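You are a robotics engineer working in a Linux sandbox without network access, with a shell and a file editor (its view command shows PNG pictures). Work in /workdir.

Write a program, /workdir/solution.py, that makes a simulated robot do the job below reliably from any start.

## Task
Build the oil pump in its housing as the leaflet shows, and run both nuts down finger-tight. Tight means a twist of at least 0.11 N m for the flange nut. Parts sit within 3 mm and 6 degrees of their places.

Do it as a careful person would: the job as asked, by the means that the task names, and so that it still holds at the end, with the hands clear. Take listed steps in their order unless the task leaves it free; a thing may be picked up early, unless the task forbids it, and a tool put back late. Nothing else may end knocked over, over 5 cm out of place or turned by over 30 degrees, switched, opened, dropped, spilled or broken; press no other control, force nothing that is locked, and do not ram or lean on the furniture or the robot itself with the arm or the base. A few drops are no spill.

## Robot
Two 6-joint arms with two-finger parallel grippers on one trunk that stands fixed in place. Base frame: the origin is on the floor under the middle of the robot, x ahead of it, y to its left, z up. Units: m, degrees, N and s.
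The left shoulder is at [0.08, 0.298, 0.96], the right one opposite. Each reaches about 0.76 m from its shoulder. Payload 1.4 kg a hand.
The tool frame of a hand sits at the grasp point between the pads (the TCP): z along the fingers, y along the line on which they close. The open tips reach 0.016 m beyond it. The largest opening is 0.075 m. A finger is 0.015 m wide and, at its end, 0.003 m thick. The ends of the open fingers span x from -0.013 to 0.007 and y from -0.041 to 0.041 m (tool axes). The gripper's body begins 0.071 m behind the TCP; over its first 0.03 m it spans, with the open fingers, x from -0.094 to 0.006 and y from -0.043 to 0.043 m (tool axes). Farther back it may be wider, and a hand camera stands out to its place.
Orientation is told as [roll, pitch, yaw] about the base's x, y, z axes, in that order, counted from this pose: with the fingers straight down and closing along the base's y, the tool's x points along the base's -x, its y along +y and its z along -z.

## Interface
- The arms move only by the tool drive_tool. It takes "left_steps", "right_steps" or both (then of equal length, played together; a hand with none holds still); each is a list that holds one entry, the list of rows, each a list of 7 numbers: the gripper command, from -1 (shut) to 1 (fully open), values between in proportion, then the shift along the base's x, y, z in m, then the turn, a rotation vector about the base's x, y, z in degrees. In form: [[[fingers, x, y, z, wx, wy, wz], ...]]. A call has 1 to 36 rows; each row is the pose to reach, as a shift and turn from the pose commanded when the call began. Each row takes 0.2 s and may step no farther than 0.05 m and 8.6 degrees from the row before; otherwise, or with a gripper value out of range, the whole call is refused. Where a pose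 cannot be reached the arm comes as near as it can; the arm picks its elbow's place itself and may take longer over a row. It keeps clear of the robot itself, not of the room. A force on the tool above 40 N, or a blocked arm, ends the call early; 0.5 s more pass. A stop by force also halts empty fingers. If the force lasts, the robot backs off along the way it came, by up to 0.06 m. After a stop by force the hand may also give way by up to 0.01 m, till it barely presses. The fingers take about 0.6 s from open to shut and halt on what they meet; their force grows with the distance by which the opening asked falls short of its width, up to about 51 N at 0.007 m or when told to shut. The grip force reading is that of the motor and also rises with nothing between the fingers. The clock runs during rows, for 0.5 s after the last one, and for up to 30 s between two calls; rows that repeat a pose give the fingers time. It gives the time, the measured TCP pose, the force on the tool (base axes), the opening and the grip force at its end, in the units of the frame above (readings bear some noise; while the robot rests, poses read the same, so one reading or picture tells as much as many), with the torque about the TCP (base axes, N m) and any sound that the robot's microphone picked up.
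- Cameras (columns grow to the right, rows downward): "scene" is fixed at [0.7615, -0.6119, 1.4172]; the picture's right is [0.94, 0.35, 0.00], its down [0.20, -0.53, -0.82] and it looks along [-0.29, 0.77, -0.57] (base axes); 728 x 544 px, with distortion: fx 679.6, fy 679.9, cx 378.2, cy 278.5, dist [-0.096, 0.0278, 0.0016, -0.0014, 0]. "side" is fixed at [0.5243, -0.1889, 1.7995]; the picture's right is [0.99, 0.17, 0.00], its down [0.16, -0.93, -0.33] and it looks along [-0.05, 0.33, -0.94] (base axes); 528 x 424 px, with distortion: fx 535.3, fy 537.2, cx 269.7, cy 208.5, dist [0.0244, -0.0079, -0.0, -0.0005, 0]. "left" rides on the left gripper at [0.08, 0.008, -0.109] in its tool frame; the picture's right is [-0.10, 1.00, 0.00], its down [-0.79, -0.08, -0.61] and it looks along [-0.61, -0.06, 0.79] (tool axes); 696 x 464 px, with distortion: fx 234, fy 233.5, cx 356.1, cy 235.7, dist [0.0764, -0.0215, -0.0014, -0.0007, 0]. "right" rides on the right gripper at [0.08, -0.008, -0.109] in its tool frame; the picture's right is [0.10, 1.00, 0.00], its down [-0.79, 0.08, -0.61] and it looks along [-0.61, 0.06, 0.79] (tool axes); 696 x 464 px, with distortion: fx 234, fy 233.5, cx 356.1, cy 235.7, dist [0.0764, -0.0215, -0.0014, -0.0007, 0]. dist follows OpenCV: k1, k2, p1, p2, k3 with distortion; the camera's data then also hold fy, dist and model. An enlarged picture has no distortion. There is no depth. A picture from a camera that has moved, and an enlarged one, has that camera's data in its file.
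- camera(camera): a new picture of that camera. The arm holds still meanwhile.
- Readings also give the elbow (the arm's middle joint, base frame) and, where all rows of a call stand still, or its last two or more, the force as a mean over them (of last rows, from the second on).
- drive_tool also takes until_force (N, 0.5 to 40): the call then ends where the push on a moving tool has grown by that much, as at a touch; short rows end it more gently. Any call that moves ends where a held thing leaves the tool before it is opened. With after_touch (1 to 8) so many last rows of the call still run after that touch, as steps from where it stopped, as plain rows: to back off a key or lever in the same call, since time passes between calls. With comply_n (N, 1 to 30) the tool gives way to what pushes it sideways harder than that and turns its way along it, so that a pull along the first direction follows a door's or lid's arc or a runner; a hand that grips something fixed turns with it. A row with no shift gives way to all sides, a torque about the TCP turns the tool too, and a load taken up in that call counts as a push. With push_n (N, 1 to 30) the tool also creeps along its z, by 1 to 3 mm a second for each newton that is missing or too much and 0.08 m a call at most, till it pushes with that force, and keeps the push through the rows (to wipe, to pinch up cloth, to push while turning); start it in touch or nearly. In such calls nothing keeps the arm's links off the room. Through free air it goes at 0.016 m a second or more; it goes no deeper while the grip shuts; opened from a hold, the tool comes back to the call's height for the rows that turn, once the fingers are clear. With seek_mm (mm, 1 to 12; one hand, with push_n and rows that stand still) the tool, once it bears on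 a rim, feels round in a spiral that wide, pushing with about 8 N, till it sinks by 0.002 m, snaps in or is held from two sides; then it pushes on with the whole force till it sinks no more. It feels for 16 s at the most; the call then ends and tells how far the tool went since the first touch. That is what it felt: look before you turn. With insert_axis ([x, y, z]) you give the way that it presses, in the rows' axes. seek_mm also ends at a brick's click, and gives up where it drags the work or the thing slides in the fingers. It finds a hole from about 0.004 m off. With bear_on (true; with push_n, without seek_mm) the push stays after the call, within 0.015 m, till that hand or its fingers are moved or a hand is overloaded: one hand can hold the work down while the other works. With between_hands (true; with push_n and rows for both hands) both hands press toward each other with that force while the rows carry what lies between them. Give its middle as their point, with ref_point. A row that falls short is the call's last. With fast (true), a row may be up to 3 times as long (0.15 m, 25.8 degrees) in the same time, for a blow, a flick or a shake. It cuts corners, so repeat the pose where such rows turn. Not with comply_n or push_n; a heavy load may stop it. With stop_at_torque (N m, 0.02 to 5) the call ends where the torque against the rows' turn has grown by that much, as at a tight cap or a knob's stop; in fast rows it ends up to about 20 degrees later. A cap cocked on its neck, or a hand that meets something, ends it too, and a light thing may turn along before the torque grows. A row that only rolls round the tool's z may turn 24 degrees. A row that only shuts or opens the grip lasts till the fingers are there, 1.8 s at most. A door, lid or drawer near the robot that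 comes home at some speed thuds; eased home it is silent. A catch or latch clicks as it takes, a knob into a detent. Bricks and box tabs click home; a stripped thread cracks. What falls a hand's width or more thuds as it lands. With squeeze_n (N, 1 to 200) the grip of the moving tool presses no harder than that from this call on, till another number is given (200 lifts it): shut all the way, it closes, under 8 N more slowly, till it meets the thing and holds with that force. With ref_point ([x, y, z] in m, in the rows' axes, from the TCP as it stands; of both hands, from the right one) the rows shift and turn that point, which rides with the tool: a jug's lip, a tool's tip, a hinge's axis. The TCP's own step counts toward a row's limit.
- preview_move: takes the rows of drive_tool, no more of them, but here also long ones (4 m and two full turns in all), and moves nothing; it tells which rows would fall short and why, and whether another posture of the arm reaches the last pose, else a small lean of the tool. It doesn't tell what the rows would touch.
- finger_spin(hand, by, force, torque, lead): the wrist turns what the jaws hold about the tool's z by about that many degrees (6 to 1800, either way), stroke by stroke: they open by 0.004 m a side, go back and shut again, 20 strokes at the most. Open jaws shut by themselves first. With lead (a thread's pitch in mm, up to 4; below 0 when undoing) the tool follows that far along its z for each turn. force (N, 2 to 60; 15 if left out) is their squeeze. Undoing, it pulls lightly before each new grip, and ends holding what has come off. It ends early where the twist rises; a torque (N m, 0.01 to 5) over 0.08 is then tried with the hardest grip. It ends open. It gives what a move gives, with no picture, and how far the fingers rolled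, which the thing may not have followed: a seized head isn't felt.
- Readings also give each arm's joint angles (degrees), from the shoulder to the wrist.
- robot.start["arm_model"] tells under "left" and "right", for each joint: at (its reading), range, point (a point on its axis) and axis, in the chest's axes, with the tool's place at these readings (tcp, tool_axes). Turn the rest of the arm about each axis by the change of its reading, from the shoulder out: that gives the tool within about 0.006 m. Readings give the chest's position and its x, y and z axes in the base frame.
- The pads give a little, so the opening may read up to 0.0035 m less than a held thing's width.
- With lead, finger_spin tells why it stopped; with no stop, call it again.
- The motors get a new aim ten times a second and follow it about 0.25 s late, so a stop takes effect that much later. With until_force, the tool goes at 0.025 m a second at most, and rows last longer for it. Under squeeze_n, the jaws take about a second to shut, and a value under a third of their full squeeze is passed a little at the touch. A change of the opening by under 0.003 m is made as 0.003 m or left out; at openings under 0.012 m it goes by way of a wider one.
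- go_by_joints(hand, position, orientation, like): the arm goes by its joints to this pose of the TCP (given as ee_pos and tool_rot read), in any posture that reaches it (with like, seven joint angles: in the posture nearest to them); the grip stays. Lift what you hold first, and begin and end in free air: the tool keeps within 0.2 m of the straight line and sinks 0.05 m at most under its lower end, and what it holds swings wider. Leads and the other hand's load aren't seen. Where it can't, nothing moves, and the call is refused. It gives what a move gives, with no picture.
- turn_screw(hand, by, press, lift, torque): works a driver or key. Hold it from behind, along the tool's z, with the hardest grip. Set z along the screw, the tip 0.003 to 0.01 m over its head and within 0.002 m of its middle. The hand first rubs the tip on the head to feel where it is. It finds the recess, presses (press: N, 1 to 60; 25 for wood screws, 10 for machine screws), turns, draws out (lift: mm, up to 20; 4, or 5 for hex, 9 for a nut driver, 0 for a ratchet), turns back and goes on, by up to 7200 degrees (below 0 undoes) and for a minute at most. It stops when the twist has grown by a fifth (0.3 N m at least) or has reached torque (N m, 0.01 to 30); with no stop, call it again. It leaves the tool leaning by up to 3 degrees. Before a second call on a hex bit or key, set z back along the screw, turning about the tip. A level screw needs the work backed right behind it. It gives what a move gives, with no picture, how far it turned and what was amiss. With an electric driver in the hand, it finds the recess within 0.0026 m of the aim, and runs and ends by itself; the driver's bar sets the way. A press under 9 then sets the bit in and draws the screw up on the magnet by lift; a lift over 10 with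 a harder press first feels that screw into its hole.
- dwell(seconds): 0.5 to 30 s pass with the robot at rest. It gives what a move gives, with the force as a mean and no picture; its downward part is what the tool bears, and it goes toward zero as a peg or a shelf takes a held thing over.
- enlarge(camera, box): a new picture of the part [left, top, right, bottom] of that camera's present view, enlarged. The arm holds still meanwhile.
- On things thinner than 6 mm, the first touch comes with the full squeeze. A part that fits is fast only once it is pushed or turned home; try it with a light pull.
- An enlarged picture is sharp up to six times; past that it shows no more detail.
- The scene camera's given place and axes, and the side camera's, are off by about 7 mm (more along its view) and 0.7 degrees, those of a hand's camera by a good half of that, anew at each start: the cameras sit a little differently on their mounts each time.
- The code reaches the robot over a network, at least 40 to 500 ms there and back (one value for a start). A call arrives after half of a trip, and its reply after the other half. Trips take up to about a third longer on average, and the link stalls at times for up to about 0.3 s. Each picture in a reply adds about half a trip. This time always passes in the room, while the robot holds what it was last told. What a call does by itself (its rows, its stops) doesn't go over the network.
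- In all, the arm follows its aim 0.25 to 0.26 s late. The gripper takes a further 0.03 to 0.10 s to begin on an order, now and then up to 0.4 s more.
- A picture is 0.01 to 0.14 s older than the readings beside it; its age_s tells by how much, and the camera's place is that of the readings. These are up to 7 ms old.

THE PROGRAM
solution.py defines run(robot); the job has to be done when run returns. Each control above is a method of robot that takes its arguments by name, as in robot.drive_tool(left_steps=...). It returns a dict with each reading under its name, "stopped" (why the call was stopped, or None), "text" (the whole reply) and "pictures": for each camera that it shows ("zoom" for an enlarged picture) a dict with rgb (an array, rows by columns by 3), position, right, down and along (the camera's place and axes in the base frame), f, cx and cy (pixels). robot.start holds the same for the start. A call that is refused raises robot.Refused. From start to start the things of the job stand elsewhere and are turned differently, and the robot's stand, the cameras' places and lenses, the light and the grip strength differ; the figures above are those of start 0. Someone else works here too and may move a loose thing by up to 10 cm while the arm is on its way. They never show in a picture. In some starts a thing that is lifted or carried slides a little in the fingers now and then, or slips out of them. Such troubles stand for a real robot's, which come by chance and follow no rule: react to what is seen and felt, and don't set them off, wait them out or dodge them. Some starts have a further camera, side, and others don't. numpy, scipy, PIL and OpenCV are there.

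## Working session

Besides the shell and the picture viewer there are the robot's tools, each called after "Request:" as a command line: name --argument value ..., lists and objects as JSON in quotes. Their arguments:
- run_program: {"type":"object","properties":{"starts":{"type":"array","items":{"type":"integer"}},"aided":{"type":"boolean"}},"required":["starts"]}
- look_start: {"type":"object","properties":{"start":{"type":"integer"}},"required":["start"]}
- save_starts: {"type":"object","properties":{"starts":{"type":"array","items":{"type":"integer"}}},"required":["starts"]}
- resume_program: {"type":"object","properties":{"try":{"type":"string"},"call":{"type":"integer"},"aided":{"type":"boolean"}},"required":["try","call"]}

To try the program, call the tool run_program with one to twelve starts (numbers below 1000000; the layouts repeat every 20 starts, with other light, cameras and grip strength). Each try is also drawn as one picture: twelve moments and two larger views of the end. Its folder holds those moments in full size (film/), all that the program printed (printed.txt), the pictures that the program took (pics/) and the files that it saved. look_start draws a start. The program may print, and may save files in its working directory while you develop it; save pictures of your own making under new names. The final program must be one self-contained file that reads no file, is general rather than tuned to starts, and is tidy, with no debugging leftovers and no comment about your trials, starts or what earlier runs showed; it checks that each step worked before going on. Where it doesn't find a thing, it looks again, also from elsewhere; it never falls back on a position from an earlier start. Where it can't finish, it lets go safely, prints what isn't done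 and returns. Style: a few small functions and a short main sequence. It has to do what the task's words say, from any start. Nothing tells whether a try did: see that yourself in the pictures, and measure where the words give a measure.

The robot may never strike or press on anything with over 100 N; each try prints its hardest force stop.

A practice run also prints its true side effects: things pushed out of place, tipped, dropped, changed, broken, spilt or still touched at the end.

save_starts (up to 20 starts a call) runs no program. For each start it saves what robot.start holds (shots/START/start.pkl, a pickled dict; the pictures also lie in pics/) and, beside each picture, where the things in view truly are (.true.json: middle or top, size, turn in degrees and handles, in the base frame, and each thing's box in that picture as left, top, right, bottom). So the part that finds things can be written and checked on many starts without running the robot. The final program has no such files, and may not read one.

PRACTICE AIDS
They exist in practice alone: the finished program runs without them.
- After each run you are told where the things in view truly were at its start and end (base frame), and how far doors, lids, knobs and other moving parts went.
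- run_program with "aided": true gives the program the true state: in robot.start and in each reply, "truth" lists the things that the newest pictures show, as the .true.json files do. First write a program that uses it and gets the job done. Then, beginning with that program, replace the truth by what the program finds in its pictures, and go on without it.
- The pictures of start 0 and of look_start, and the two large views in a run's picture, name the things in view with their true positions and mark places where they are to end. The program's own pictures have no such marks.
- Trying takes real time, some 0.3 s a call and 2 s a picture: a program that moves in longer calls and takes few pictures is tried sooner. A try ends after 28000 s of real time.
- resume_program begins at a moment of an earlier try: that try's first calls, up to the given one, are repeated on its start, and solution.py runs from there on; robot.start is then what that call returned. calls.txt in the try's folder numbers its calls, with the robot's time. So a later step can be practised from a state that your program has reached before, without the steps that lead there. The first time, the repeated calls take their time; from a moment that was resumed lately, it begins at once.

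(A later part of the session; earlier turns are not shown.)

View /workdir/view/a.png

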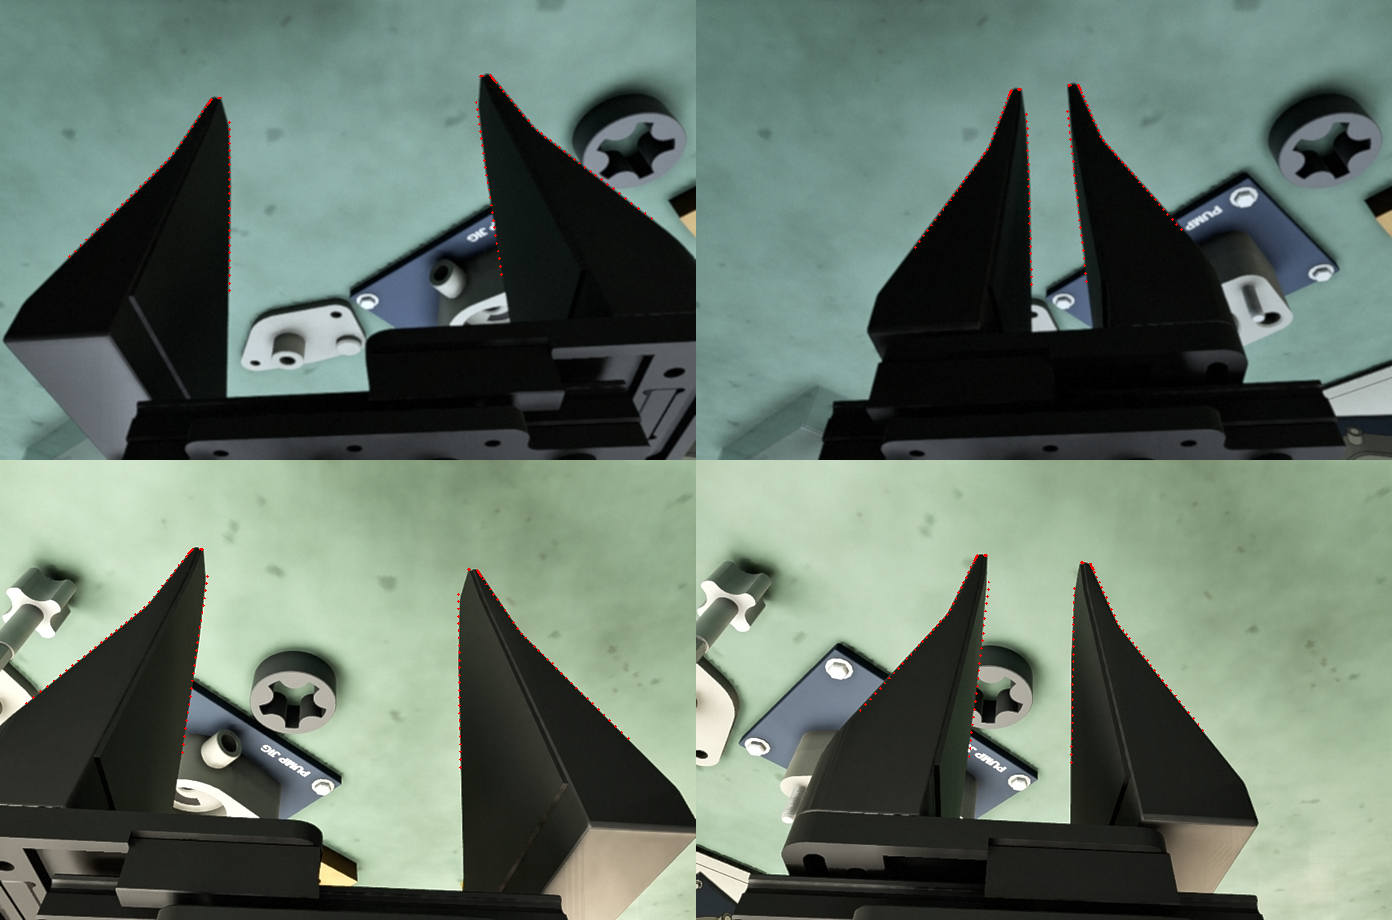

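```bash
cd /workdir; ls; ls dev runs; wc -l dev/*.py; cat dev/k0.py
```

```text
dev
pics
runs
shots
solution.py
start0
view
dev:
__pycache__
ba.py
ba2.py
ba3.py
ba4.py
fr.py
fr2.py
jig_ba.pkl
jig_ba2.pkl
k0.py
ke.py
ke2.py
kin.py
kin_obs.pkl
m0.py
mounts.py
ortho.py
util.py
v0.py
v1.py
v2.py

runs:
002_start0
004_start0
005_start11
005_start27
005_start7
006_start9
007_start17
007_start7
   39 dev/ba.py
    8 dev/ba2.py
   56 dev/ba3.py
   52 dev/ba4.py
   21 dev/fr.py
   14 dev/fr2.py
   53 dev/k0.py
   20 dev/ke.py
   25 dev/ke2.py
   14 dev/kin.py
   12 dev/m0.py
   12 dev/mounts.py
   14 dev/ortho.py
   33 dev/util.py
  132 dev/v0.py
   11 dev/v1.py
   11 dev/v2.py
  527 total
import numpy as np
from scipy.spatial.transform import Rotation as Ro
DOWN=np.diag([-1.,1,-1])
def rot(axis,a):
    c,s=np.cos(a),np.sin(a); i,j=(axis+1)%3,(axis+2)%3
    R=np.eye(3); R[i,i]=R[j,j]=c; R[j,i]=s; R[i,j]=-s; return R
def pose(R=np.eye(3),p=(0,0,0)):
    T=np.eye(4); T[:3,:3]=R; T[:3,3]=p; return T
inv=np.linalg.inv
AX=[2,1,1,1,0,2]
LINK=[(0.02,0,0),(0,0,0.264),(0.245,0,0.06),(0,0,-0.074),(0,0,0),(-0.044,0,-0.1663)]
BASE={'left':np.array([0.06,0.3,0.96]),'right':np.array([0.06,-0.3,0.96])}
SG={'left':np.array([-1,1,1,1,1,1]),'right':np.array([1,1,1,1,-1,-1])}
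def qread(h,a): return np.radians((np.delete(a,2)-[0,0,90,90,90,0])*SG[h])
def fk(h,q,jac=False):
    R=np.eye(3); p=BASE[h].copy(); P=[];A=[]
    for ax,l,a in zip(AX,LINK,q):
        P.append(p);A.append(R[:,ax]); R=R@rot(ax,a); p=p+R@l
    T=pose(R@DOWN,p)
    if jac: return T,np.vstack([np.cross(A,p-np.array(P)).T,np.array(A).T])
    return T
def ik(h,T):
    R=T[:3,:3]@DOWN; w=T[:3,3]-R@LINK[5]-BASE[h]
    q1=np.arctan2(w[1],w[0]); M=rot(2,-q1)@R
    ph=np.arctan2(M[0,2],M[2,2]); q5=-np.arcsin(M[1,2]); q6=np.arctan2(M[1,0],M[1,1])
    x=np.hypot(w[0],w[1])-0.02+0.074*np.sin(ph); z=w[2]+0.074*np.cos(ph)
    a,b=0.264,np.hypot(0.245,0.06); c=(x*x+z*z-a*a-b*b)/(2*a*b)
    if abs(c)>1: return None
    e=np.arccos(c); q2=np.arctan2(x,z)-np.arctan2(b*np.sin(e),a+b*c); q3=e-np.arctan2(0.245,0.06)
    return np.array([q1,q2,q3,ph-q2-q3,q5,q6])
def readT(h,r): return pose(Ro.from_euler('xyz',r[h+'_tool_rot'],degrees=True).as_matrix()@DOWN,r[h+'_ee_pos'])
def qfine(h,r):
    q=qread(h,r[h+'_joint angles']); T,J=fk(h,q,True); M=readT(h,r)
    e=np.r_[M[:3,3]-T[:3,3],Ro.from_matrix(M[:3,:3]@T[:3,:3].T).as_rotvec(),np.zeros(6)]
    W=np.r_[[1/1e-4]*3,[1/6e-4]*3,[1/5e-4]*6]
    return q+np.linalg.lstsq(np.vstack([J,np.eye(6)])*W[:,None],e*W,rcond=None)[0]
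def grip_pose(p,yaw,tilt,roll=0): return pose(rot(2,np.radians(yaw))@rot(1,-np.radians(tilt))@rot(2,np.radians(roll))@DOWN,p)
class Arm:
    def __init__(s,robot,h):
        s.r=robot; s.h=h; s.g=1; s.last=robot.start; s.log=[]
    def sync(s,T):
        s.last=s.r.go_by_joints(hand=s.h,position=T[:3,3].tolist(),orientation=Ro.from_matrix(T[:3,:3]@DOWN).as_euler('xyz',degrees=True).tolist(),like=s.last[s.h+'_joint angles']); s.cmd=T
        s.log.append(([T],{k:v for k,v in s.last.items() if k not in('pictures','truth')}))
    def play(s,Ts,**k):
        rows=[[float(s.g),*(T[:3,3]-s.cmd[:3,3]).tolist(),*Ro.from_matrix(T[:3,:3]@s.cmd[:3,:3].T).as_rotvec(degrees=True).tolist()] for T in Ts]
        s.last=s.r.drive_tool(**{s.h+'_steps':[rows]},**k); s.cmd=Ts[-1]
        s.log.append((Ts,{k:v for k,v in s.last.items() if k not in('pictures','truth')}))
        if s.last['stopped']: print('STOP',s.last['stopped'])
        return s.last
    def move(s,T,hold=2):
        d=T[:3,3]-s.cmd[:3,3]; w=Ro.from_matrix(T[:3,:3]@s.cmd[:3,:3].T).as_rotvec()
        n=int(max(1,np.ceil(np.linalg.norm(d)/0.03),np.ceil(np.linalg.norm(w)/0.12)))
        return s.play([pose(Ro.from_rotvec(w*i/n).as_matrix()@s.cmd[:3,:3],s.cmd[:3,3]+d*i/n) for i in list(range(1,n+1))+[n]*hold])
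```

```bash
cd /workdir; cat dev/v0.py dev/m0.py dev/util.py
```

```text
import numpy as np, cv2
from scipy.spatial.transform import Rotation as Ro
from scipy.spatial import ConvexHull
from k0 import pose, inv, rot
def apply(T,P): return P@T[:3,:3].T+T[:3,3]
def twist(x): return pose(Ro.from_rotvec(x[3:]).as_matrix(),x[:3])
def untwist(T): return np.r_[T[:3,3],Ro.from_matrix(T[:3,:3]).as_rotvec()]
def unit(v): return v/(np.linalg.norm(v,axis=-1,keepdims=True)+1e-12)
def ring(r,x=0,y=0,n=60,phase=0):
    a=np.arange(n)*2*np.pi/n+np.radians(phase); return np.c_[x+r*np.cos(a),y+r*np.sin(a)]
def hull(*circles,n=72):
    c=np.array(circles,float); out=[]
    for i in range(len(c)):
        a=[]
        for p,q in((c[i-1],c[i]),(c[i],c[(i+1)%len(c)])):
            d=q-p; a.append(np.arctan2(d[2],d[1])-np.arccos(-d[0]/np.hypot(d[1],d[2])))
        t=a[0]+np.linspace(0,(a[1]-a[0])%(2*np.pi),14); out.append(c[i,1:]+c[i,0]*np.c_[np.cos(t),np.sin(t)])
    return np.vstack(out)
def resample(o,n):
    d=np.roll(o,-1,0)-o; L=np.r_[0,np.cumsum(np.linalg.norm(d,axis=1))]
    s=(np.arange(n)+.5)*L[-1]/n; i=np.searchsorted(L,s)-1; t=unit(d)[i]
    return o[i]+t*(s-L[i])[:,None],t
class Body:
    """prisms: (outline mm, z0, z1, flags, n): t top rim, b bottom rim, s sides, h hole, m mark only"""
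    def __init__(s,prisms,cell=0.5,vox=True):
        s.prisms=prisms; P=[];T=[];K=[];I=[]
        for k,(o,z0,z1,fl,n) in enumerate(prisms):
            p,t=resample(o,n)
            for c,z,up in(('t',z1,1),('b',z0,-1)):
                if c in fl:
                    P.append(np.c_[p,np.full(n,z)]);T.append(np.c_[t,np.zeros(n)]);K.append(np.full(n,0 if 'h' in fl or 'm' in fl else up)); I+=[f'{k}{c}']*n
        s.P=np.vstack(P)/1e3;s.T=np.vstack(T);s.K=np.concatenate(K); s.I=I
        if not vox: return
        A=np.vstack([np.c_[o,np.full(len(o),z)] for o,z0,z1,_,_ in prisms for z in(z0,z1)])
        s.lo=A.min(0)-2*cell; s.hi=A.max(0)+2*cell; s.cell=cell
        nx,ny,nz=((s.hi-s.lo)/cell).astype(int)+2; s.V=np.zeros((nz,ny,nx),bool)
        for o,z0,z1,fl,_ in prisms:
            if 'm' in fl: continue
            m=np.zeros((ny,nx),np.uint8); cv2.fillPoly(m,[np.round((o-s.lo[:2])/cell*16).astype(np.int32)],1,shift=4)
            a,b=[int(round((z-s.lo[2])/cell)) for z in(z0,z1)]
            if 'h' in fl: s.V[a:b+1]&=m==0
            else: s.V[a:b]|=cv2.erode(m,np.ones((3,3)))>0
    def hides(s,P,eye):
        P=P*1e3; d=eye*1e3-P; L=np.linalg.norm(d,axis=1); d=d/L[:,None]+1e-9
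        a,b=(s.lo-P)/d,(s.hi-P)/d
        t0=np.maximum(np.minimum(a,b).max(1),1.0); t1=np.minimum(np.maximum(a,b).min(1),L); k=t1>t0
        t=t0[k,None]+(t1-t0)[k,None]*np.linspace(0,1,70)**1.3
        i=((P[k,None]+t[...,None]*d[k,None]-s.lo)/s.cell+.5).astype(int)
        out=np.zeros(len(P),bool); out[k]=s.V[i[...,2],i[...,1],i[...,0]].any(1); return out
    def edges(s,eye,keys=None):
        v=eye-s.P; ok=(s.K==0)|(v[:,2]*s.K>0)|(v[:,0]*s.T[:,1]-v[:,1]*s.T[:,0]>0)
        if keys is None:
            keys=[]
            for k,(o,z0,z1,fl,n) in enumerate(s.prisms):
                if 's' in fl:
                    d=np.roll(o,-1,0)-o; w=eye[:2]*1e3-o; f=w[:,0]*d[:,1]-w[:,1]*d[:,0]>0
                    m=max(2,int((z1-z0)*n/np.linalg.norm(d,axis=1).sum()))
                    keys+=[(k,i,m) for i in np.flatnonzero(f!=np.roll(f,1))]
        P=[s.P];T=[s.T];O=[ok]; s.ids=list(s.I)
        for k,i,m in keys:
            o,z0,z1=s.prisms[k][:3]; z=z0+(z1-z0)*(np.arange(m)+.5)/m
            P.append(np.c_[np.tile(o[i],(m,1)),z]/1e3);T.append(np.tile([0,0,1.],(m,1)));O.append(np.ones(m,bool)); s.ids+=[f'{k}s']*m
        s.keys=keys
        return np.vstack(P),np.vstack(T),np.concatenate(O)
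class View:
    def __init__(s,p):
        s.rgb=p['rgb']; u,_,v=np.linalg.svd(np.array([p['right'],p['down'],p['along']]).T); s.T=s.told=pose(u@v,p['position'])
        s.f=np.array([p['f'],p.get('fy',p['f'])]); s.c=np.array([p['cx'],p['cy']]); s.dist=p.get('dist'); s.cache={}
    def pix(s,c):
        z=np.maximum(c[...,2],1e-3); x=c[...,0]/z;y=c[...,1]/z
        if s.dist is not None:
            k1,k2,p1,p2,_=s.dist; r=np.minimum(x*x+y*y,3.3); g=1+k1*r+k2*r*r
            x,y=x*g+2*p1*x*y+p2*(r+2*x*x), y*g+p1*(r+2*y*y)+2*p2*x*y
        return np.stack([x,y],-1)*s.f+s.c
    def project(s,P): return s.pix(apply(inv(s.T),P))
    def smooth(s,sg):
        if sg not in s.cache: s.cache[sg]=cv2.GaussianBlur(s.rgb.astype(np.float32),(0,0),sg)
        return s.cache[sg]
    def inside(s,uv,m=3): return (uv>m).all(-1)&(uv<np.array(s.rgb.shape[1::-1])-1-m).all(-1)
def samples(v,body,T,others=()):
    eye=apply(inv(T),v.T[:3,3]); P,D,ok=body.edges(eye)
    W=apply(T,P); uv=v.project(W); ok&=v.inside(uv)&(apply(inv(v.T),W)[:,2]>0.02)
    for b,Tb in [(body,T),*others]:
        I=inv(Tb); ok[ok]=~b.hides(apply(I,W[ok]),apply(I,v.T[:3,3]))
    idx=np.flatnonzero(ok); t=unit(v.project(apply(T,P[idx]+D[idx]*1e-4))-uv[idx])
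    return P[idx],uv[idx],t[:,::-1]*[1,-1],idx
def candidates(v,uv,n,reach):
    im=v.smooth(0.8 if reach<8 else 1.3); k=np.arange(-reach-2,reach+3)
    prof=0
    for side in(-1.5,0,1.5):
        q=((uv+side*n[:,::-1]*[1,-1])[:,None]+k[:,None]*n[:,None]).astype(np.float32)
        prof=prof+cv2.remap(im,q[...,0],q[...,1],cv2.INTER_LINEAR,borderMode=cv2.BORDER_REPLICATE)/3
    g=np.linalg.norm(prof[:,2:]-prof[:,:-2],axis=-1); a,b,c=g[:,:-2],g[:,1:-1],g[:,2:]
    peak=(b>a)&(b>=c)&(b>5)
    off=k[2:-2]+np.where(peak,0.5*(a-c)/np.minimum(a-2*b+c,-1e-6),0)
    return off,peak*b*b/(b*b+15**2)
def fit(views,body,T,sigma,reaches=(24,14,8,5,3,3),others=(),prior=None):
    prior=T if prior is None else prior; Wp=np.diag(1/np.square(sigma))
    for reach in reaches:
        obs=[]
        for v in views:
            P,uv,n,idx=samples(v,body,T,others)
            if len(P)>3: obs.append((v,P,uv,n,*candidates(v,uv,n,reach),idx))
        for s in (reach*.6,reach*.4,reach*.25):
            H=Wp.copy(); g=-Wp@untwist(inv(prior)@T); info=[]
            for v,P,uv,n,off,st,idx in obs:
                C=inv(v.T)@T; c=apply(C,P); u=v.pix(c)
                G=np.stack([((v.pix(c+e*1e-5)-u)*n).sum(1)/1e-5 for e in C[:3,:3].T],1); J=np.c_[G,np.cross(P,G)]
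                r=off-((u-uv)*n).sum(1)[:,None]; w=st/(1+(r/s)**2)**2; j=w.argmax(1); i=np.arange(len(j)); r=r[i,j]; w=w[i,j]
                H+=(J.T*w)@J/(2*s)**2; g+=J.T@(w*r)/(2*s)**2; info.append((idx,u+r[:,None]*n,n,w,r))
            T=T@twist(np.linalg.solve(H,g))
    return T,info,H
def shift_search(v,uv,n,reach,scale):
    im=cv2.GaussianBlur(cv2.resize(v.rgb,None,fx=1/scale,fy=1/scale,interpolation=cv2.INTER_AREA).astype(np.float32),(0,0),0.8)
    gx,gy=cv2.Sobel(im,-1,1,0)/8,cv2.Sobel(im,-1,0,1)/8; R=int(reach/scale); maps=[]
    m=(gx*gx+gy*gy).sum(-1)
    for a in np.arange(8)*np.pi/8:
        e=((gx*np.cos(a)+gy*np.sin(a))**2).sum(-1)
        maps.append(np.pad(cv2.GaussianBlur((2*e-m)/(m+60),(0,0),0.8),R+1))
    S=np.zeros((2*R+1,2*R+1))
    for (x,y),o in zip(np.round((uv+.5)/scale+.5).astype(int),np.round(np.arctan2(n[:,1],n[:,0])*8/np.pi).astype(int)%8):
        S+=maps[o][y:y+2*R+1,x:x+2*R+1]
    y,x=np.unravel_index(S.argmax(),S.shape); return (np.array([x,y])-R)*scale,S.max()/len(uv)
def search(v,body,T,reach,scale=3):
    P,uv,n,_=samples(v,body,T); d,sc=shift_search(v,uv,n,reach,scale)
    z=np.median(apply(inv(v.T)@T,P)[:,2])
    return pose(p=v.T[:3,:2]@(d/v.f*z))@T,sc
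def draw(v,body,T,others=(),im=None,col=(255,0,0)):
    im=v.rgb.copy() if im is None else im; k=im.shape[0]/v.rgb.shape[0]
    for p in samples(v,body,T,others)[1]: cv2.circle(im,tuple(np.round(((p+.5)*k-.5)*16).astype(int)),14,col,-1,shift=4)
    return im
def quality(info): return np.mean(np.concatenate([(abs(i[4])<1.0)&(i[3]>0.05) for i in info]))
from v0 import *
JP=dict(px=85,py=58,pz=8,bx=75,by=48,wr=8,wz=9.5,hr=5.8,hz=14,H=44,R=35,s1x=48,s1y=16,s2x=-48,s2y=-18,sr=11,rx=-40,ry=20,rr=14,pr=26.3,pc=27.2,pcz=1,fz=24,br=7.3,bc=8.1,bcz=1,ex=3.2,er=6.4,str_=4,stz=65,stt=3.2)
def rect(x,y): return np.array([[x,-y],[x,y],[-x,y],[-x,-y]],float)
def jig(p,vox=True):
    globals().update(p)
    L=[(rect(px,py),0,pz,'t',110),(hull((R,0,0),(sr,s1x,s1y),(R,0,0),(rr,rx,ry),(sr,s2x,s2y)),pz,H,'ts',130),
       (ring(pr),fz,H-pcz,'htb',50),(ring(pc),H-1,H,'ht',60),(ring(br,rx,ry),10,H-bcz,'ht',20),(ring(bc,rx,ry),H-1,H,'ht',24),(ring(er,ex),10,fz-ecz,'ht',16),(ring(ec,ex),fz-1,fz,'ht',16),
       (rect(10,10)+[8,-39],14,34,'',4)]
    for x,y in((s1x,s1y),(s2x,s2y)): L+=[(ring(str_,x,y),H,stz-1,'s',14),(ring(stt,x,y),0,stz,'mt',12)]
    for x in(-bx,bx):
        for y in(-by,by): L+=[(ring(wr,x,y),pz,wz,'t',16),(ring(hr,x,y,6,30),pz,hz,'',12)]
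    return Body(L,vox=vox)
import numpy as np, cv2, pickle, json, glob
from PIL import Image
def proj(p, X):
    R=np.array([p['right'],p['down'],p['along']],float); u,_,v=np.linalg.svd(R); R=u@v
    c=(np.asarray(X,float)-p['position'])@R.T
    x=c[...,0]/c[...,2]; y=c[...,1]/c[...,2]
    if p.get('dist') is not None:
        k1,k2,p1,p2,k3=p['dist']; r=x*x+y*y; g=1+k1*r+k2*r*r+k3*r**3
        x,y=x*g+2*p1*x*y+p2*(r+2*x*x), y*g+p1*(r+2*y*y)+2*p2*x*y
    return np.stack([x*p['f']+p['cx'], y*p.get('fy',p['f'])+p['cy']],-1)
def start(i): return pickle.load(open(f'/workdir/shots/{i}/start.pkl','rb'))
def truth(i):
    T={}
    for f in glob.glob(f'/workdir/shots/{i}/pics/*.true.json'):
        for t in json.load(open(f))['things']: T[(t['name'],tuple(t['centre']))]=t
    return list(T.values())
def grid(ims, n, name, size=None):
    if size: ims=[cv2.resize(i,size,interpolation=cv2.INTER_AREA) for i in ims]
    ims=list(ims)+[np.zeros_like(ims[0])]*((-len(ims))%n)
    Image.fromarray(np.vstack([np.hstack(ims[j:j+n]) for j in range(0,len(ims),n)])).save('/workdir/view/'+name)
def loadpic(f):
    p=json.load(open(f.replace('.png','.json'))); p['rgb']=np.array(Image.open(f).convert('RGB')); return p
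def ortho(p,c,yaw,z,half,res,step=0.01,T=None):
    hx,hy=half if np.ndim(half) else (half,half)
    xs=np.arange(-hx,hx,res); ys=np.arange(hy,-hy,-res); x,y=np.meshgrid(xs,ys); a=np.radians(yaw)
    X=np.stack([c[0]+x*np.cos(a)-y*np.sin(a),c[1]+x*np.sin(a)+y*np.cos(a),0*x+z],-1)
    if T is not None: X=X@T[:3,:3].T+T[:3,3]
    uv=proj(p,X).astype(np.float32); im=cv2.remap(p['rgb'],uv[...,0],uv[...,1],cv2.INTER_CUBIC)
    if step:
      for gx in np.arange(-20,21)*step:
        for gy in np.arange(-20,21)*step:
            cv2.circle(im,(int(round((gx+hx)/res)),int(round((hy-gy)/res))),2 if gx==gy==0 else 1,(255,0,0),-1)
    return im
```

```bash
cd /workdir; cat dev/ba3.py dev/ba4.py dev/ke2.py; cat solution.py
```

```text
from ba import *
def carve(centres,r,limit,n=240):
    d=ring(1,n=n); b=d@centres.T; disc=b*b-(centres**2).sum(1)+r*r
    return d*np.minimum(np.where((disc>0)&(b>0),b-np.sqrt(abs(disc)),99).min(1),limit)[:,None]
def outer(p,vox=True):
    globals().update(p)
    return Body([(ring(R),cb,H-c,'tbs',70),(ring(R-c),H-c,H,'t',70),(carve(ring(Rp,n=5,phase=36),rp,root),0,H,'htb',110)],vox=vox)
def inner(p,vox=True):
    globals().update(p); t=np.linspace(0,2*np.pi,720)
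    return Body([(carve(np.c_[Rp*np.cos(t)+e*np.cos(5*t),Rp*np.sin(t)+e*np.sin(5*t)],rp,20),z0,z1,'tbs',80),(ring(sr),z1,z2,'ts',24),(ring(hr,n=6),z2,z3,'ts',24),(ring(st),sb,z0,'bs',24)],vox=vox)
def plunger(p,vox=True):
    globals().update(p)
    return Body([(ring(R),cb,z0,'tbs',40),(ring(R),z1,H-c,'tbs',40),(ring(rt),0,H,'t',40)],vox=vox,cell=0.25)
def spring(p,vox=True):
    globals().update(p)
    return Body([(ring(R),z0,H,'tbs',40)],vox=vox,cell=0.25)
def cover(p,vox=True):
    globals().update(p)
    return Body([(hull((R,0,0),(sr,sx,sy),(R,0,0),(rr,-40,20),(sr,-sx,-sy)),0,H,'tbs',130),(ring(br,ex),H,bz-c,'tbs',36),(ring(br-c,ex),H,bz,'t',36),(ring(cr,-40,20),H,cz,'tbs',24),(ring(hr,ex),0,bz,'ht',24),(ring(sh,sx,sy),0,H,'ht',18),(ring(sh,-sx,-sy),0,H,'ht',18)],vox=vox)
def nut(p,vox=True):
    globals().update(p)
    return Body([(ring(R),0,z0,'tb',40),(ring(hr,n=6,phase=ph),2.5,H,'ts',48),(ring(br),0,H,'ht',24)],vox=vox,cell=0.25)
M={'outer rotor':(outer,dict(R=26,cb=.8,c=.6,H=20,Rp=21.5,rp=8.7,root=20.2),['H']),
 'inner rotor':(inner,dict(Rp=21.5,e=3.5,rp=9,z0=8,z1=28,sr=6,z2=57,hr=5.5,z3=67.5,st=6,sb=1),['z3']),
 'relief plunger':(plunger,dict(R=6.9,cb=1,z0=7.5,z1=12.5,H=20,c=.8,rt=6.1),['H']),
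 'relief spring':(spring,dict(R=6.4,z0=.3,H=21.7),['H']),
 'pump cover':(cover,dict(R=35,sr=12,sx=47,sy=17,rr=14,H=7,br=13,ex=3.5,bz=24,c=1,cr=10,cz=11,hr=6.4,sh=4.6),['bz','sx']),
 'flange nut':(nut,dict(R=8.5,z0=1,hr=7.5,ph=30,H=11,br=3.7),['H'])}
View.smooth=lambda s,sg: cv2.GaussianBlur(s.rgb.astype(np.float32),(0,0),sg)
_,meta,Ts,_=pickle.load(open('jig_ba2.pkl','rb'))
fixed=[]
for st_ in(7,27,11):
    out=pickle.load(open(f'../runs/005_start{st_}/data.pkl','rb'))[0]
    corr={out[k][0]:pose(rot(2,-np.pi/2),(0.52,0.02,0.74))@inv(T) for (s,k),T in zip(meta,Ts) if s==st_ and out[k][0] in('scene','side')}
    for o in out:
        if o[0] in corr and o[1] in M: v=View(o[2]); v.T=corr[o[0]]@v.T; fixed.append((o[1],v,o[3]))
hand=[(o[1],View(o[2]),o[4]) for s in(7,17) for o in pickle.load(open(f'../runs/007_start{s}/data.pkl','rb')) if o[1] in M]
ims=[]
for name,(make,par,fx) in M.items():
    B=make(par); items=[]
    for n,v,t in fixed+hand:
        if n!=name: continue
        T0=pose(rot(2,np.radians(t['yaw'])),(*t['centre'][:2],0.74)); best=None
        for s in(0.88,0.94,1,1.06,1.12) if v.T[2,3]<1.2 else (1,):
            T=pose(T0[:3,:3],v.T[:3,3]+(T0[:3,3]-v.T[:3,3])*s)
            T,_=search(v,B,T,200 if v.T[2,3]<1.2 else 20,4)
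            try: T,info,_=fit([v],B,T,[.02]*3+[.05]*3,(14,10,6,4)); q=quality(info)
            except Exception: continue
            if best is None or q>best[0]: best=(q,T)
        if best: items.append([v,best[1]])
    print(name); Q=bundle(make,par,items,fx,[.02]*3+[.05]*3,((10,8),(8,8),(8,6),(6,4),(4,3),(3,3))); print(Q)
    nf=sum(n==name for n,_,_ in fixed)
    sc=[(it[0].T[2,3]-0.74-0.01)/(it[0].T[2,3]-it[1][2,3]-0.01) for it in items[:nf]]; print('scale',np.round(sc,3).tolist())
    print('offset',[np.round(1e3*(t['centre']-it[1][:3,3]),1)[:2].tolist() for it,t in zip(items,[t for n,_,t in fixed if n==name])][:6])
    k=nf+np.argmax(Q[nf:]); ims.append(draw(items[k][0],make(par),items[k][1])[::-1,::-1])
grid(ims,3,'a.png',(620,413))
from ba import *; from k0 import *
from scipy.optimize import least_squares
par=dict(f0=3.5,fs=0.045,t0=1.8,t1=3.6,d1=8,t2=6,d2=25,t3=18,d3=62,b0=-6.5,bs=0.93,y0=0,ys=0.025,yx=0.0)
def lines(p,w):
    globals().update(p); P=[];T=[]
    fo=lambda d,t:np.array([f0+fs*d,w/2+t,16-d]); bi=lambda d:np.array([b0-bs*d,w/2+y0+ys*d,16-d]); fi=lambda d:np.array([f0-1+fs*d,w/2+y0+(ys+yx)*d,16-d])
    for s in(1,-1):
        for a,b,n in((fo(0,t0),fo(d1,t1),6),(fo(d1,t1),fo(d2,t2),10),(fo(d2,t2),fo(d3,t3),22),(bi(0),bi(38),24),(fo(0,0.5),fo(0,1.3),3)):
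            u=(np.arange(n)+.5)/n; P.append((a+u[:,None]*(b-a))*[1,s,1]); T.append(np.tile(unit(b-a)*[1,s,1],(n,1)))
    return np.vstack(P)/1e3,np.vstack(T)
class Hand:
    def __init__(s,w): s.P,s.T=lines(par,w*1e3)
    def edges(s,eye): return s.P,s.T,np.ones(len(s.P),bool)
    def hides(s,P,eye): return np.zeros(len(P),bool)
groups=[]
for st in(7,17):
    out=pickle.load(open(f'../runs/007_start{st}/data.pkl','rb'))
    for h in('left','right'):
        G=[]
        for o in out:
            if o[1]=='fingers' and o[0]==h and o[3][1][h+'_gripper_width']>0.01:
                v=View(o[2]); v.T=inv(fk(h,qfine(h,o[3][1])))@v.T; G.append((v,o[3][1][h+'_gripper_width']))
        groups.append(G)
for i in range(40):
    s=start(i)
    for h in('left','right'):
        v=View(s['pictures'][h]); v.T=inv(fk(h,qfine(h,s)))@v.T; groups.append([(v,s[h+'_gripper_width'])])
View.smooth=lambda s,sg: cv2.GaussianBlur(s.rgb.astype(np.float32),(0,0),sg)
S=np.array([.004]*3+[.006]*3); Ts=[]
for G in groups:
    v,w=G[0]; best=None
    for d in(-.009,-.0045,0,.0045,.009):
        T,_=search(v,Hand(w),pose(p=v.T[:3,2]*d),30*v.f[0]/234,2); T,info,_=fit([v],Hand(w),T,S,(8,6,4,3),prior=np.eye(4)); q=np.mean(info[0][3])
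        if best is None or q>best[0]: best=(q,T)
    Ts.append(best[1])
names=[k for k in par if k not in('fs','d3','yx','bs')]
for reach in(8,6,4,3,3):
    obs=[]
    for G,T in zip(groups,Ts):
        obs.append([(v,w,fit([v],Hand(w),T,S,(reach,3),prior=np.eye(4))[1][0]) for v,w in G])
    A=np.eye(len(names))*.1;b=np.zeros(len(names)); back=[]
    for O,T in zip(obs,Ts):
        def res(p,T): return np.r_[np.concatenate([((v.project(apply(T,lines(p,w*1e3)[0][i[0]]))-i[1])*i[2]).sum(1)*np.sqrt(i[3]) for v,w,i in O]),untwist(T)/S]
        r=res(par,T); Jp=np.stack([(res({**par,k:par[k]+1e-3},T)-r)/1e-3 for k in names],1); Jt=np.stack([(res(par,T@twist(e*1e-6))-r)/1e-6 for e in np.eye(6)],1)
        K=np.linalg.pinv(Jt); N=np.eye(len(r))-Jt@K; A+=Jp.T@N@Jp; b-=Jp.T@N@r; back.append((K,r,Jp))
    d=np.linalg.solve(A,b)
    for k,x in zip(names,d): par[k]+=x
    Ts=[T@twist(-K@(r+Jp@d)) for T,(K,r,Jp) in zip(Ts,back)]
    print({k:round(float(x),3) for k,x in par.items()})
X=np.array([untwist(T) for T in Ts])*1e3; print(X[:4],X[[4+14,4+15,4+34,4+35]],X.mean(0),X.std(0),abs(X).max(0))
print(np.array([np.mean([i[3].mean() for _,_,i in O]) for O in obs]))
grid([draw(groups[g][k][0],Hand(groups[g][k][1]),Ts[g]) for g,k in((0,0),(0,3),(3,0),(3,2))],2,'a.png')
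from util import *; from m0 import *; from k0 import *
from scipy.optimize import least_squares
np.set_printoptions(precision=2,suppress=True,linewidth=220)
ALL=pickle.load(open('kin_obs.pkl','rb'))
JT=pose(rot(2,-np.pi/2),(0.52,0.02,0.74))
def grav(h,q):
    R=np.eye(3); p=np.zeros(3); P=[];A=[];C=[]
    com=[(0,0,0),(0,0,0.13),(0.12,0,0.054),(0,0,-0.05),(0,0,-0.04),(0,0,-0.08)]; m=np.array([0,1.47,0.98,0.47,0.4,0.7])
    for ax,l,a,c in zip(AX,LINK,q,com):
        P.append(p);A.append(R[:,ax]); R=R@rot(ax,a); C.append(p+R@c); p=p+R@l
    return np.array([sum(np.cross(C[k]-P[j],[0,0,-9.81*m[k]])@A[j] for k in range(j,6)) for j in range(6)])
for (st,h),L in ALL.items():
    M=twist(np.mean([untwist(inv(fk(h,q))@C) for q,_,C,_,_ in L],0))
    qs=[ik(h,C@inv(M)) for _,_,C,_,_ in L]; G=[grav(h,q) for q in qs]
    for name,sg in dict(off=(1,0,0,0),grav=(1,1,0,0),back=(1,1,1,0),base=(1,1,1,1)).items():
        S=np.r_[[.005]*3,[.01]*3,[.03*sg[0]]*6,np.array([0,.004,.004,.02,.02,0])*sg[1],[.01*sg[2]]*6,np.r_[[.005]*3,[.01]*3]*sg[3]]
        def res(x):
            p=x*S; r=[]
            for i,((_,qc,C,Cj,_),q,g) in enumerate(zip(L,qs,G)):
                dq=np.clip((q-qs[i-1])/0.01,-1,1) if i else np.sign(qc-q)
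                A=fk(h,q+p[6:12]+p[12:18]*g+p[18:24]*dq); Bm=JT@twist(p[24:])@Cj@inv(M@twist(p[:6]))
                r.append(np.r_[(Bm[:3,3]-A[:3,3])*1e3,Ro.from_matrix(Bm[:3,:3]@A[:3,:3].T).as_rotvec(degrees=True)])
            return np.array(r)
        x=least_squares(lambda x:np.r_[(res(x)/[.3,.3,.3,.1,.1,.1]).ravel(),x],np.zeros(30)).x; p=x*S
        print(st,h,name,res(x).std(0),*(('cam',p[:3]*1e3,np.degrees(p[3:6]),'\n    off',np.degrees(p[6:12]),'g',np.degrees(p[12:18]),'b',np.degrees(p[18:24])) if name=='back' else ()))
import sys; sys.path.insert(0,'/workdir/dev')
from k0 import *
from util import proj
import pickle
def run(robot):
    rng=np.random.default_rng(int(robot.start['pictures']['scene']['f']*10))
    J=np.array([0.52,0.02,0.77])
    out=[]
    arms={h:Arm(robot,h) for h in('left','right')}
    home={h:grip_pose([0.28,0.48*s,0.99],20*s,5) for h,s in(('left',1),('right',-1))}
    for h,a in arms.items(): a.sync(home[h])
    def zoom(cam,p,c,r,hh,z0=0.74):
        P=np.array([[c[0]+r*np.cos(t),c[1]+r*np.sin(t),z] for t in np.arange(0,6.28,0.4) for z in(z0,z0+hh)])
        uv=proj(p,P); H,W=p['rgb'].shape[:2]
        box=np.r_[np.maximum(uv.min(0),0),np.minimum(uv.max(0),[W,H])]
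        return robot.enlarge(camera=cam,box=[int(b) for b in box])['pictures']['zoom']
    cam=lambda c:robot.camera(camera=c)['pictures'][c]
    for h,s in(('left',1),('right',-1)):
        a=arms[h]; T=grip_pose([0.3,0.1*s,0.87],-40*s,0); a.move(T)
        for g in(1,0.3,-0.3,-0.65,-1):
            a.g=g; a.move(T,4)
            out.append((h,'fingers',robot.enlarge(camera=h,box=[200,170,520,380])['pictures']['zoom'],a.log[-1]))
        a.g=1; a.move(home[h])
    L,R=arms['left'],arms['right']
    R.move(grip_pose([0.36,-0.1,0.93],80,35))
    for yaw in(-120,-80,-40,0,40,70):
        L.move(grip_pose([0.38,0.07,0.86],yaw,0),3)
        out.append(('right','hand',zoom('right',cam('right'),L.cmd[:3,3],0.07,0.17,0.84),(L.log[-1],R.log[-1])))
        out.append(('scene','hand',zoom('scene',robot.start['pictures']['scene'],L.cmd[:3,3],0.07,0.15,0.84),(L.log[-1],R.log[-1])))
    for h,a in arms.items(): a.move(home[h])
    for t in robot.start['truth']:
        if 'relay' in t['name'] or 'panel' in t['name'] or 'leaf' in t['name']: continue
        c=np.array(t['centre']); h='left' if c[1]>0 else 'right'; a=arms[h]; n=0
        for _ in range(2000):
            b=np.degrees(np.arctan2(*(c-BASE[h])[1::-1]))
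            T=grip_pose(c,b+rng.uniform(-70,70),rng.uniform(-15,35))
            T[:3,3]+=T[:3,:3]@[0.02,0,-0.03]; T[2,3]=max(0.835,t['foot_top_z'][1]+0.04)
            q=ik(h,T)
            if q is None or q[2]<np.radians(-55) or not -170<np.degrees(q[3])<-6: continue
            if n==0: a.move(pose(p=(0,0,0.06))@T,0)
            a.move(T,3); pic=cam(h); out.append((h,'wide',pic,a.log[-1]))
            out.append((h,t['name'],zoom(h,pic,c,t['size'][0]/2+0.015,t['size'][2]+0.01,0.735),a.log[-1],t)); n+=1
            if n==6: break
        a.move(pose(p=(0,0,0.08))@a.cmd,0); a.move(home[h],0)
    pickle.dump(out,open('data.pkl','wb'))
```

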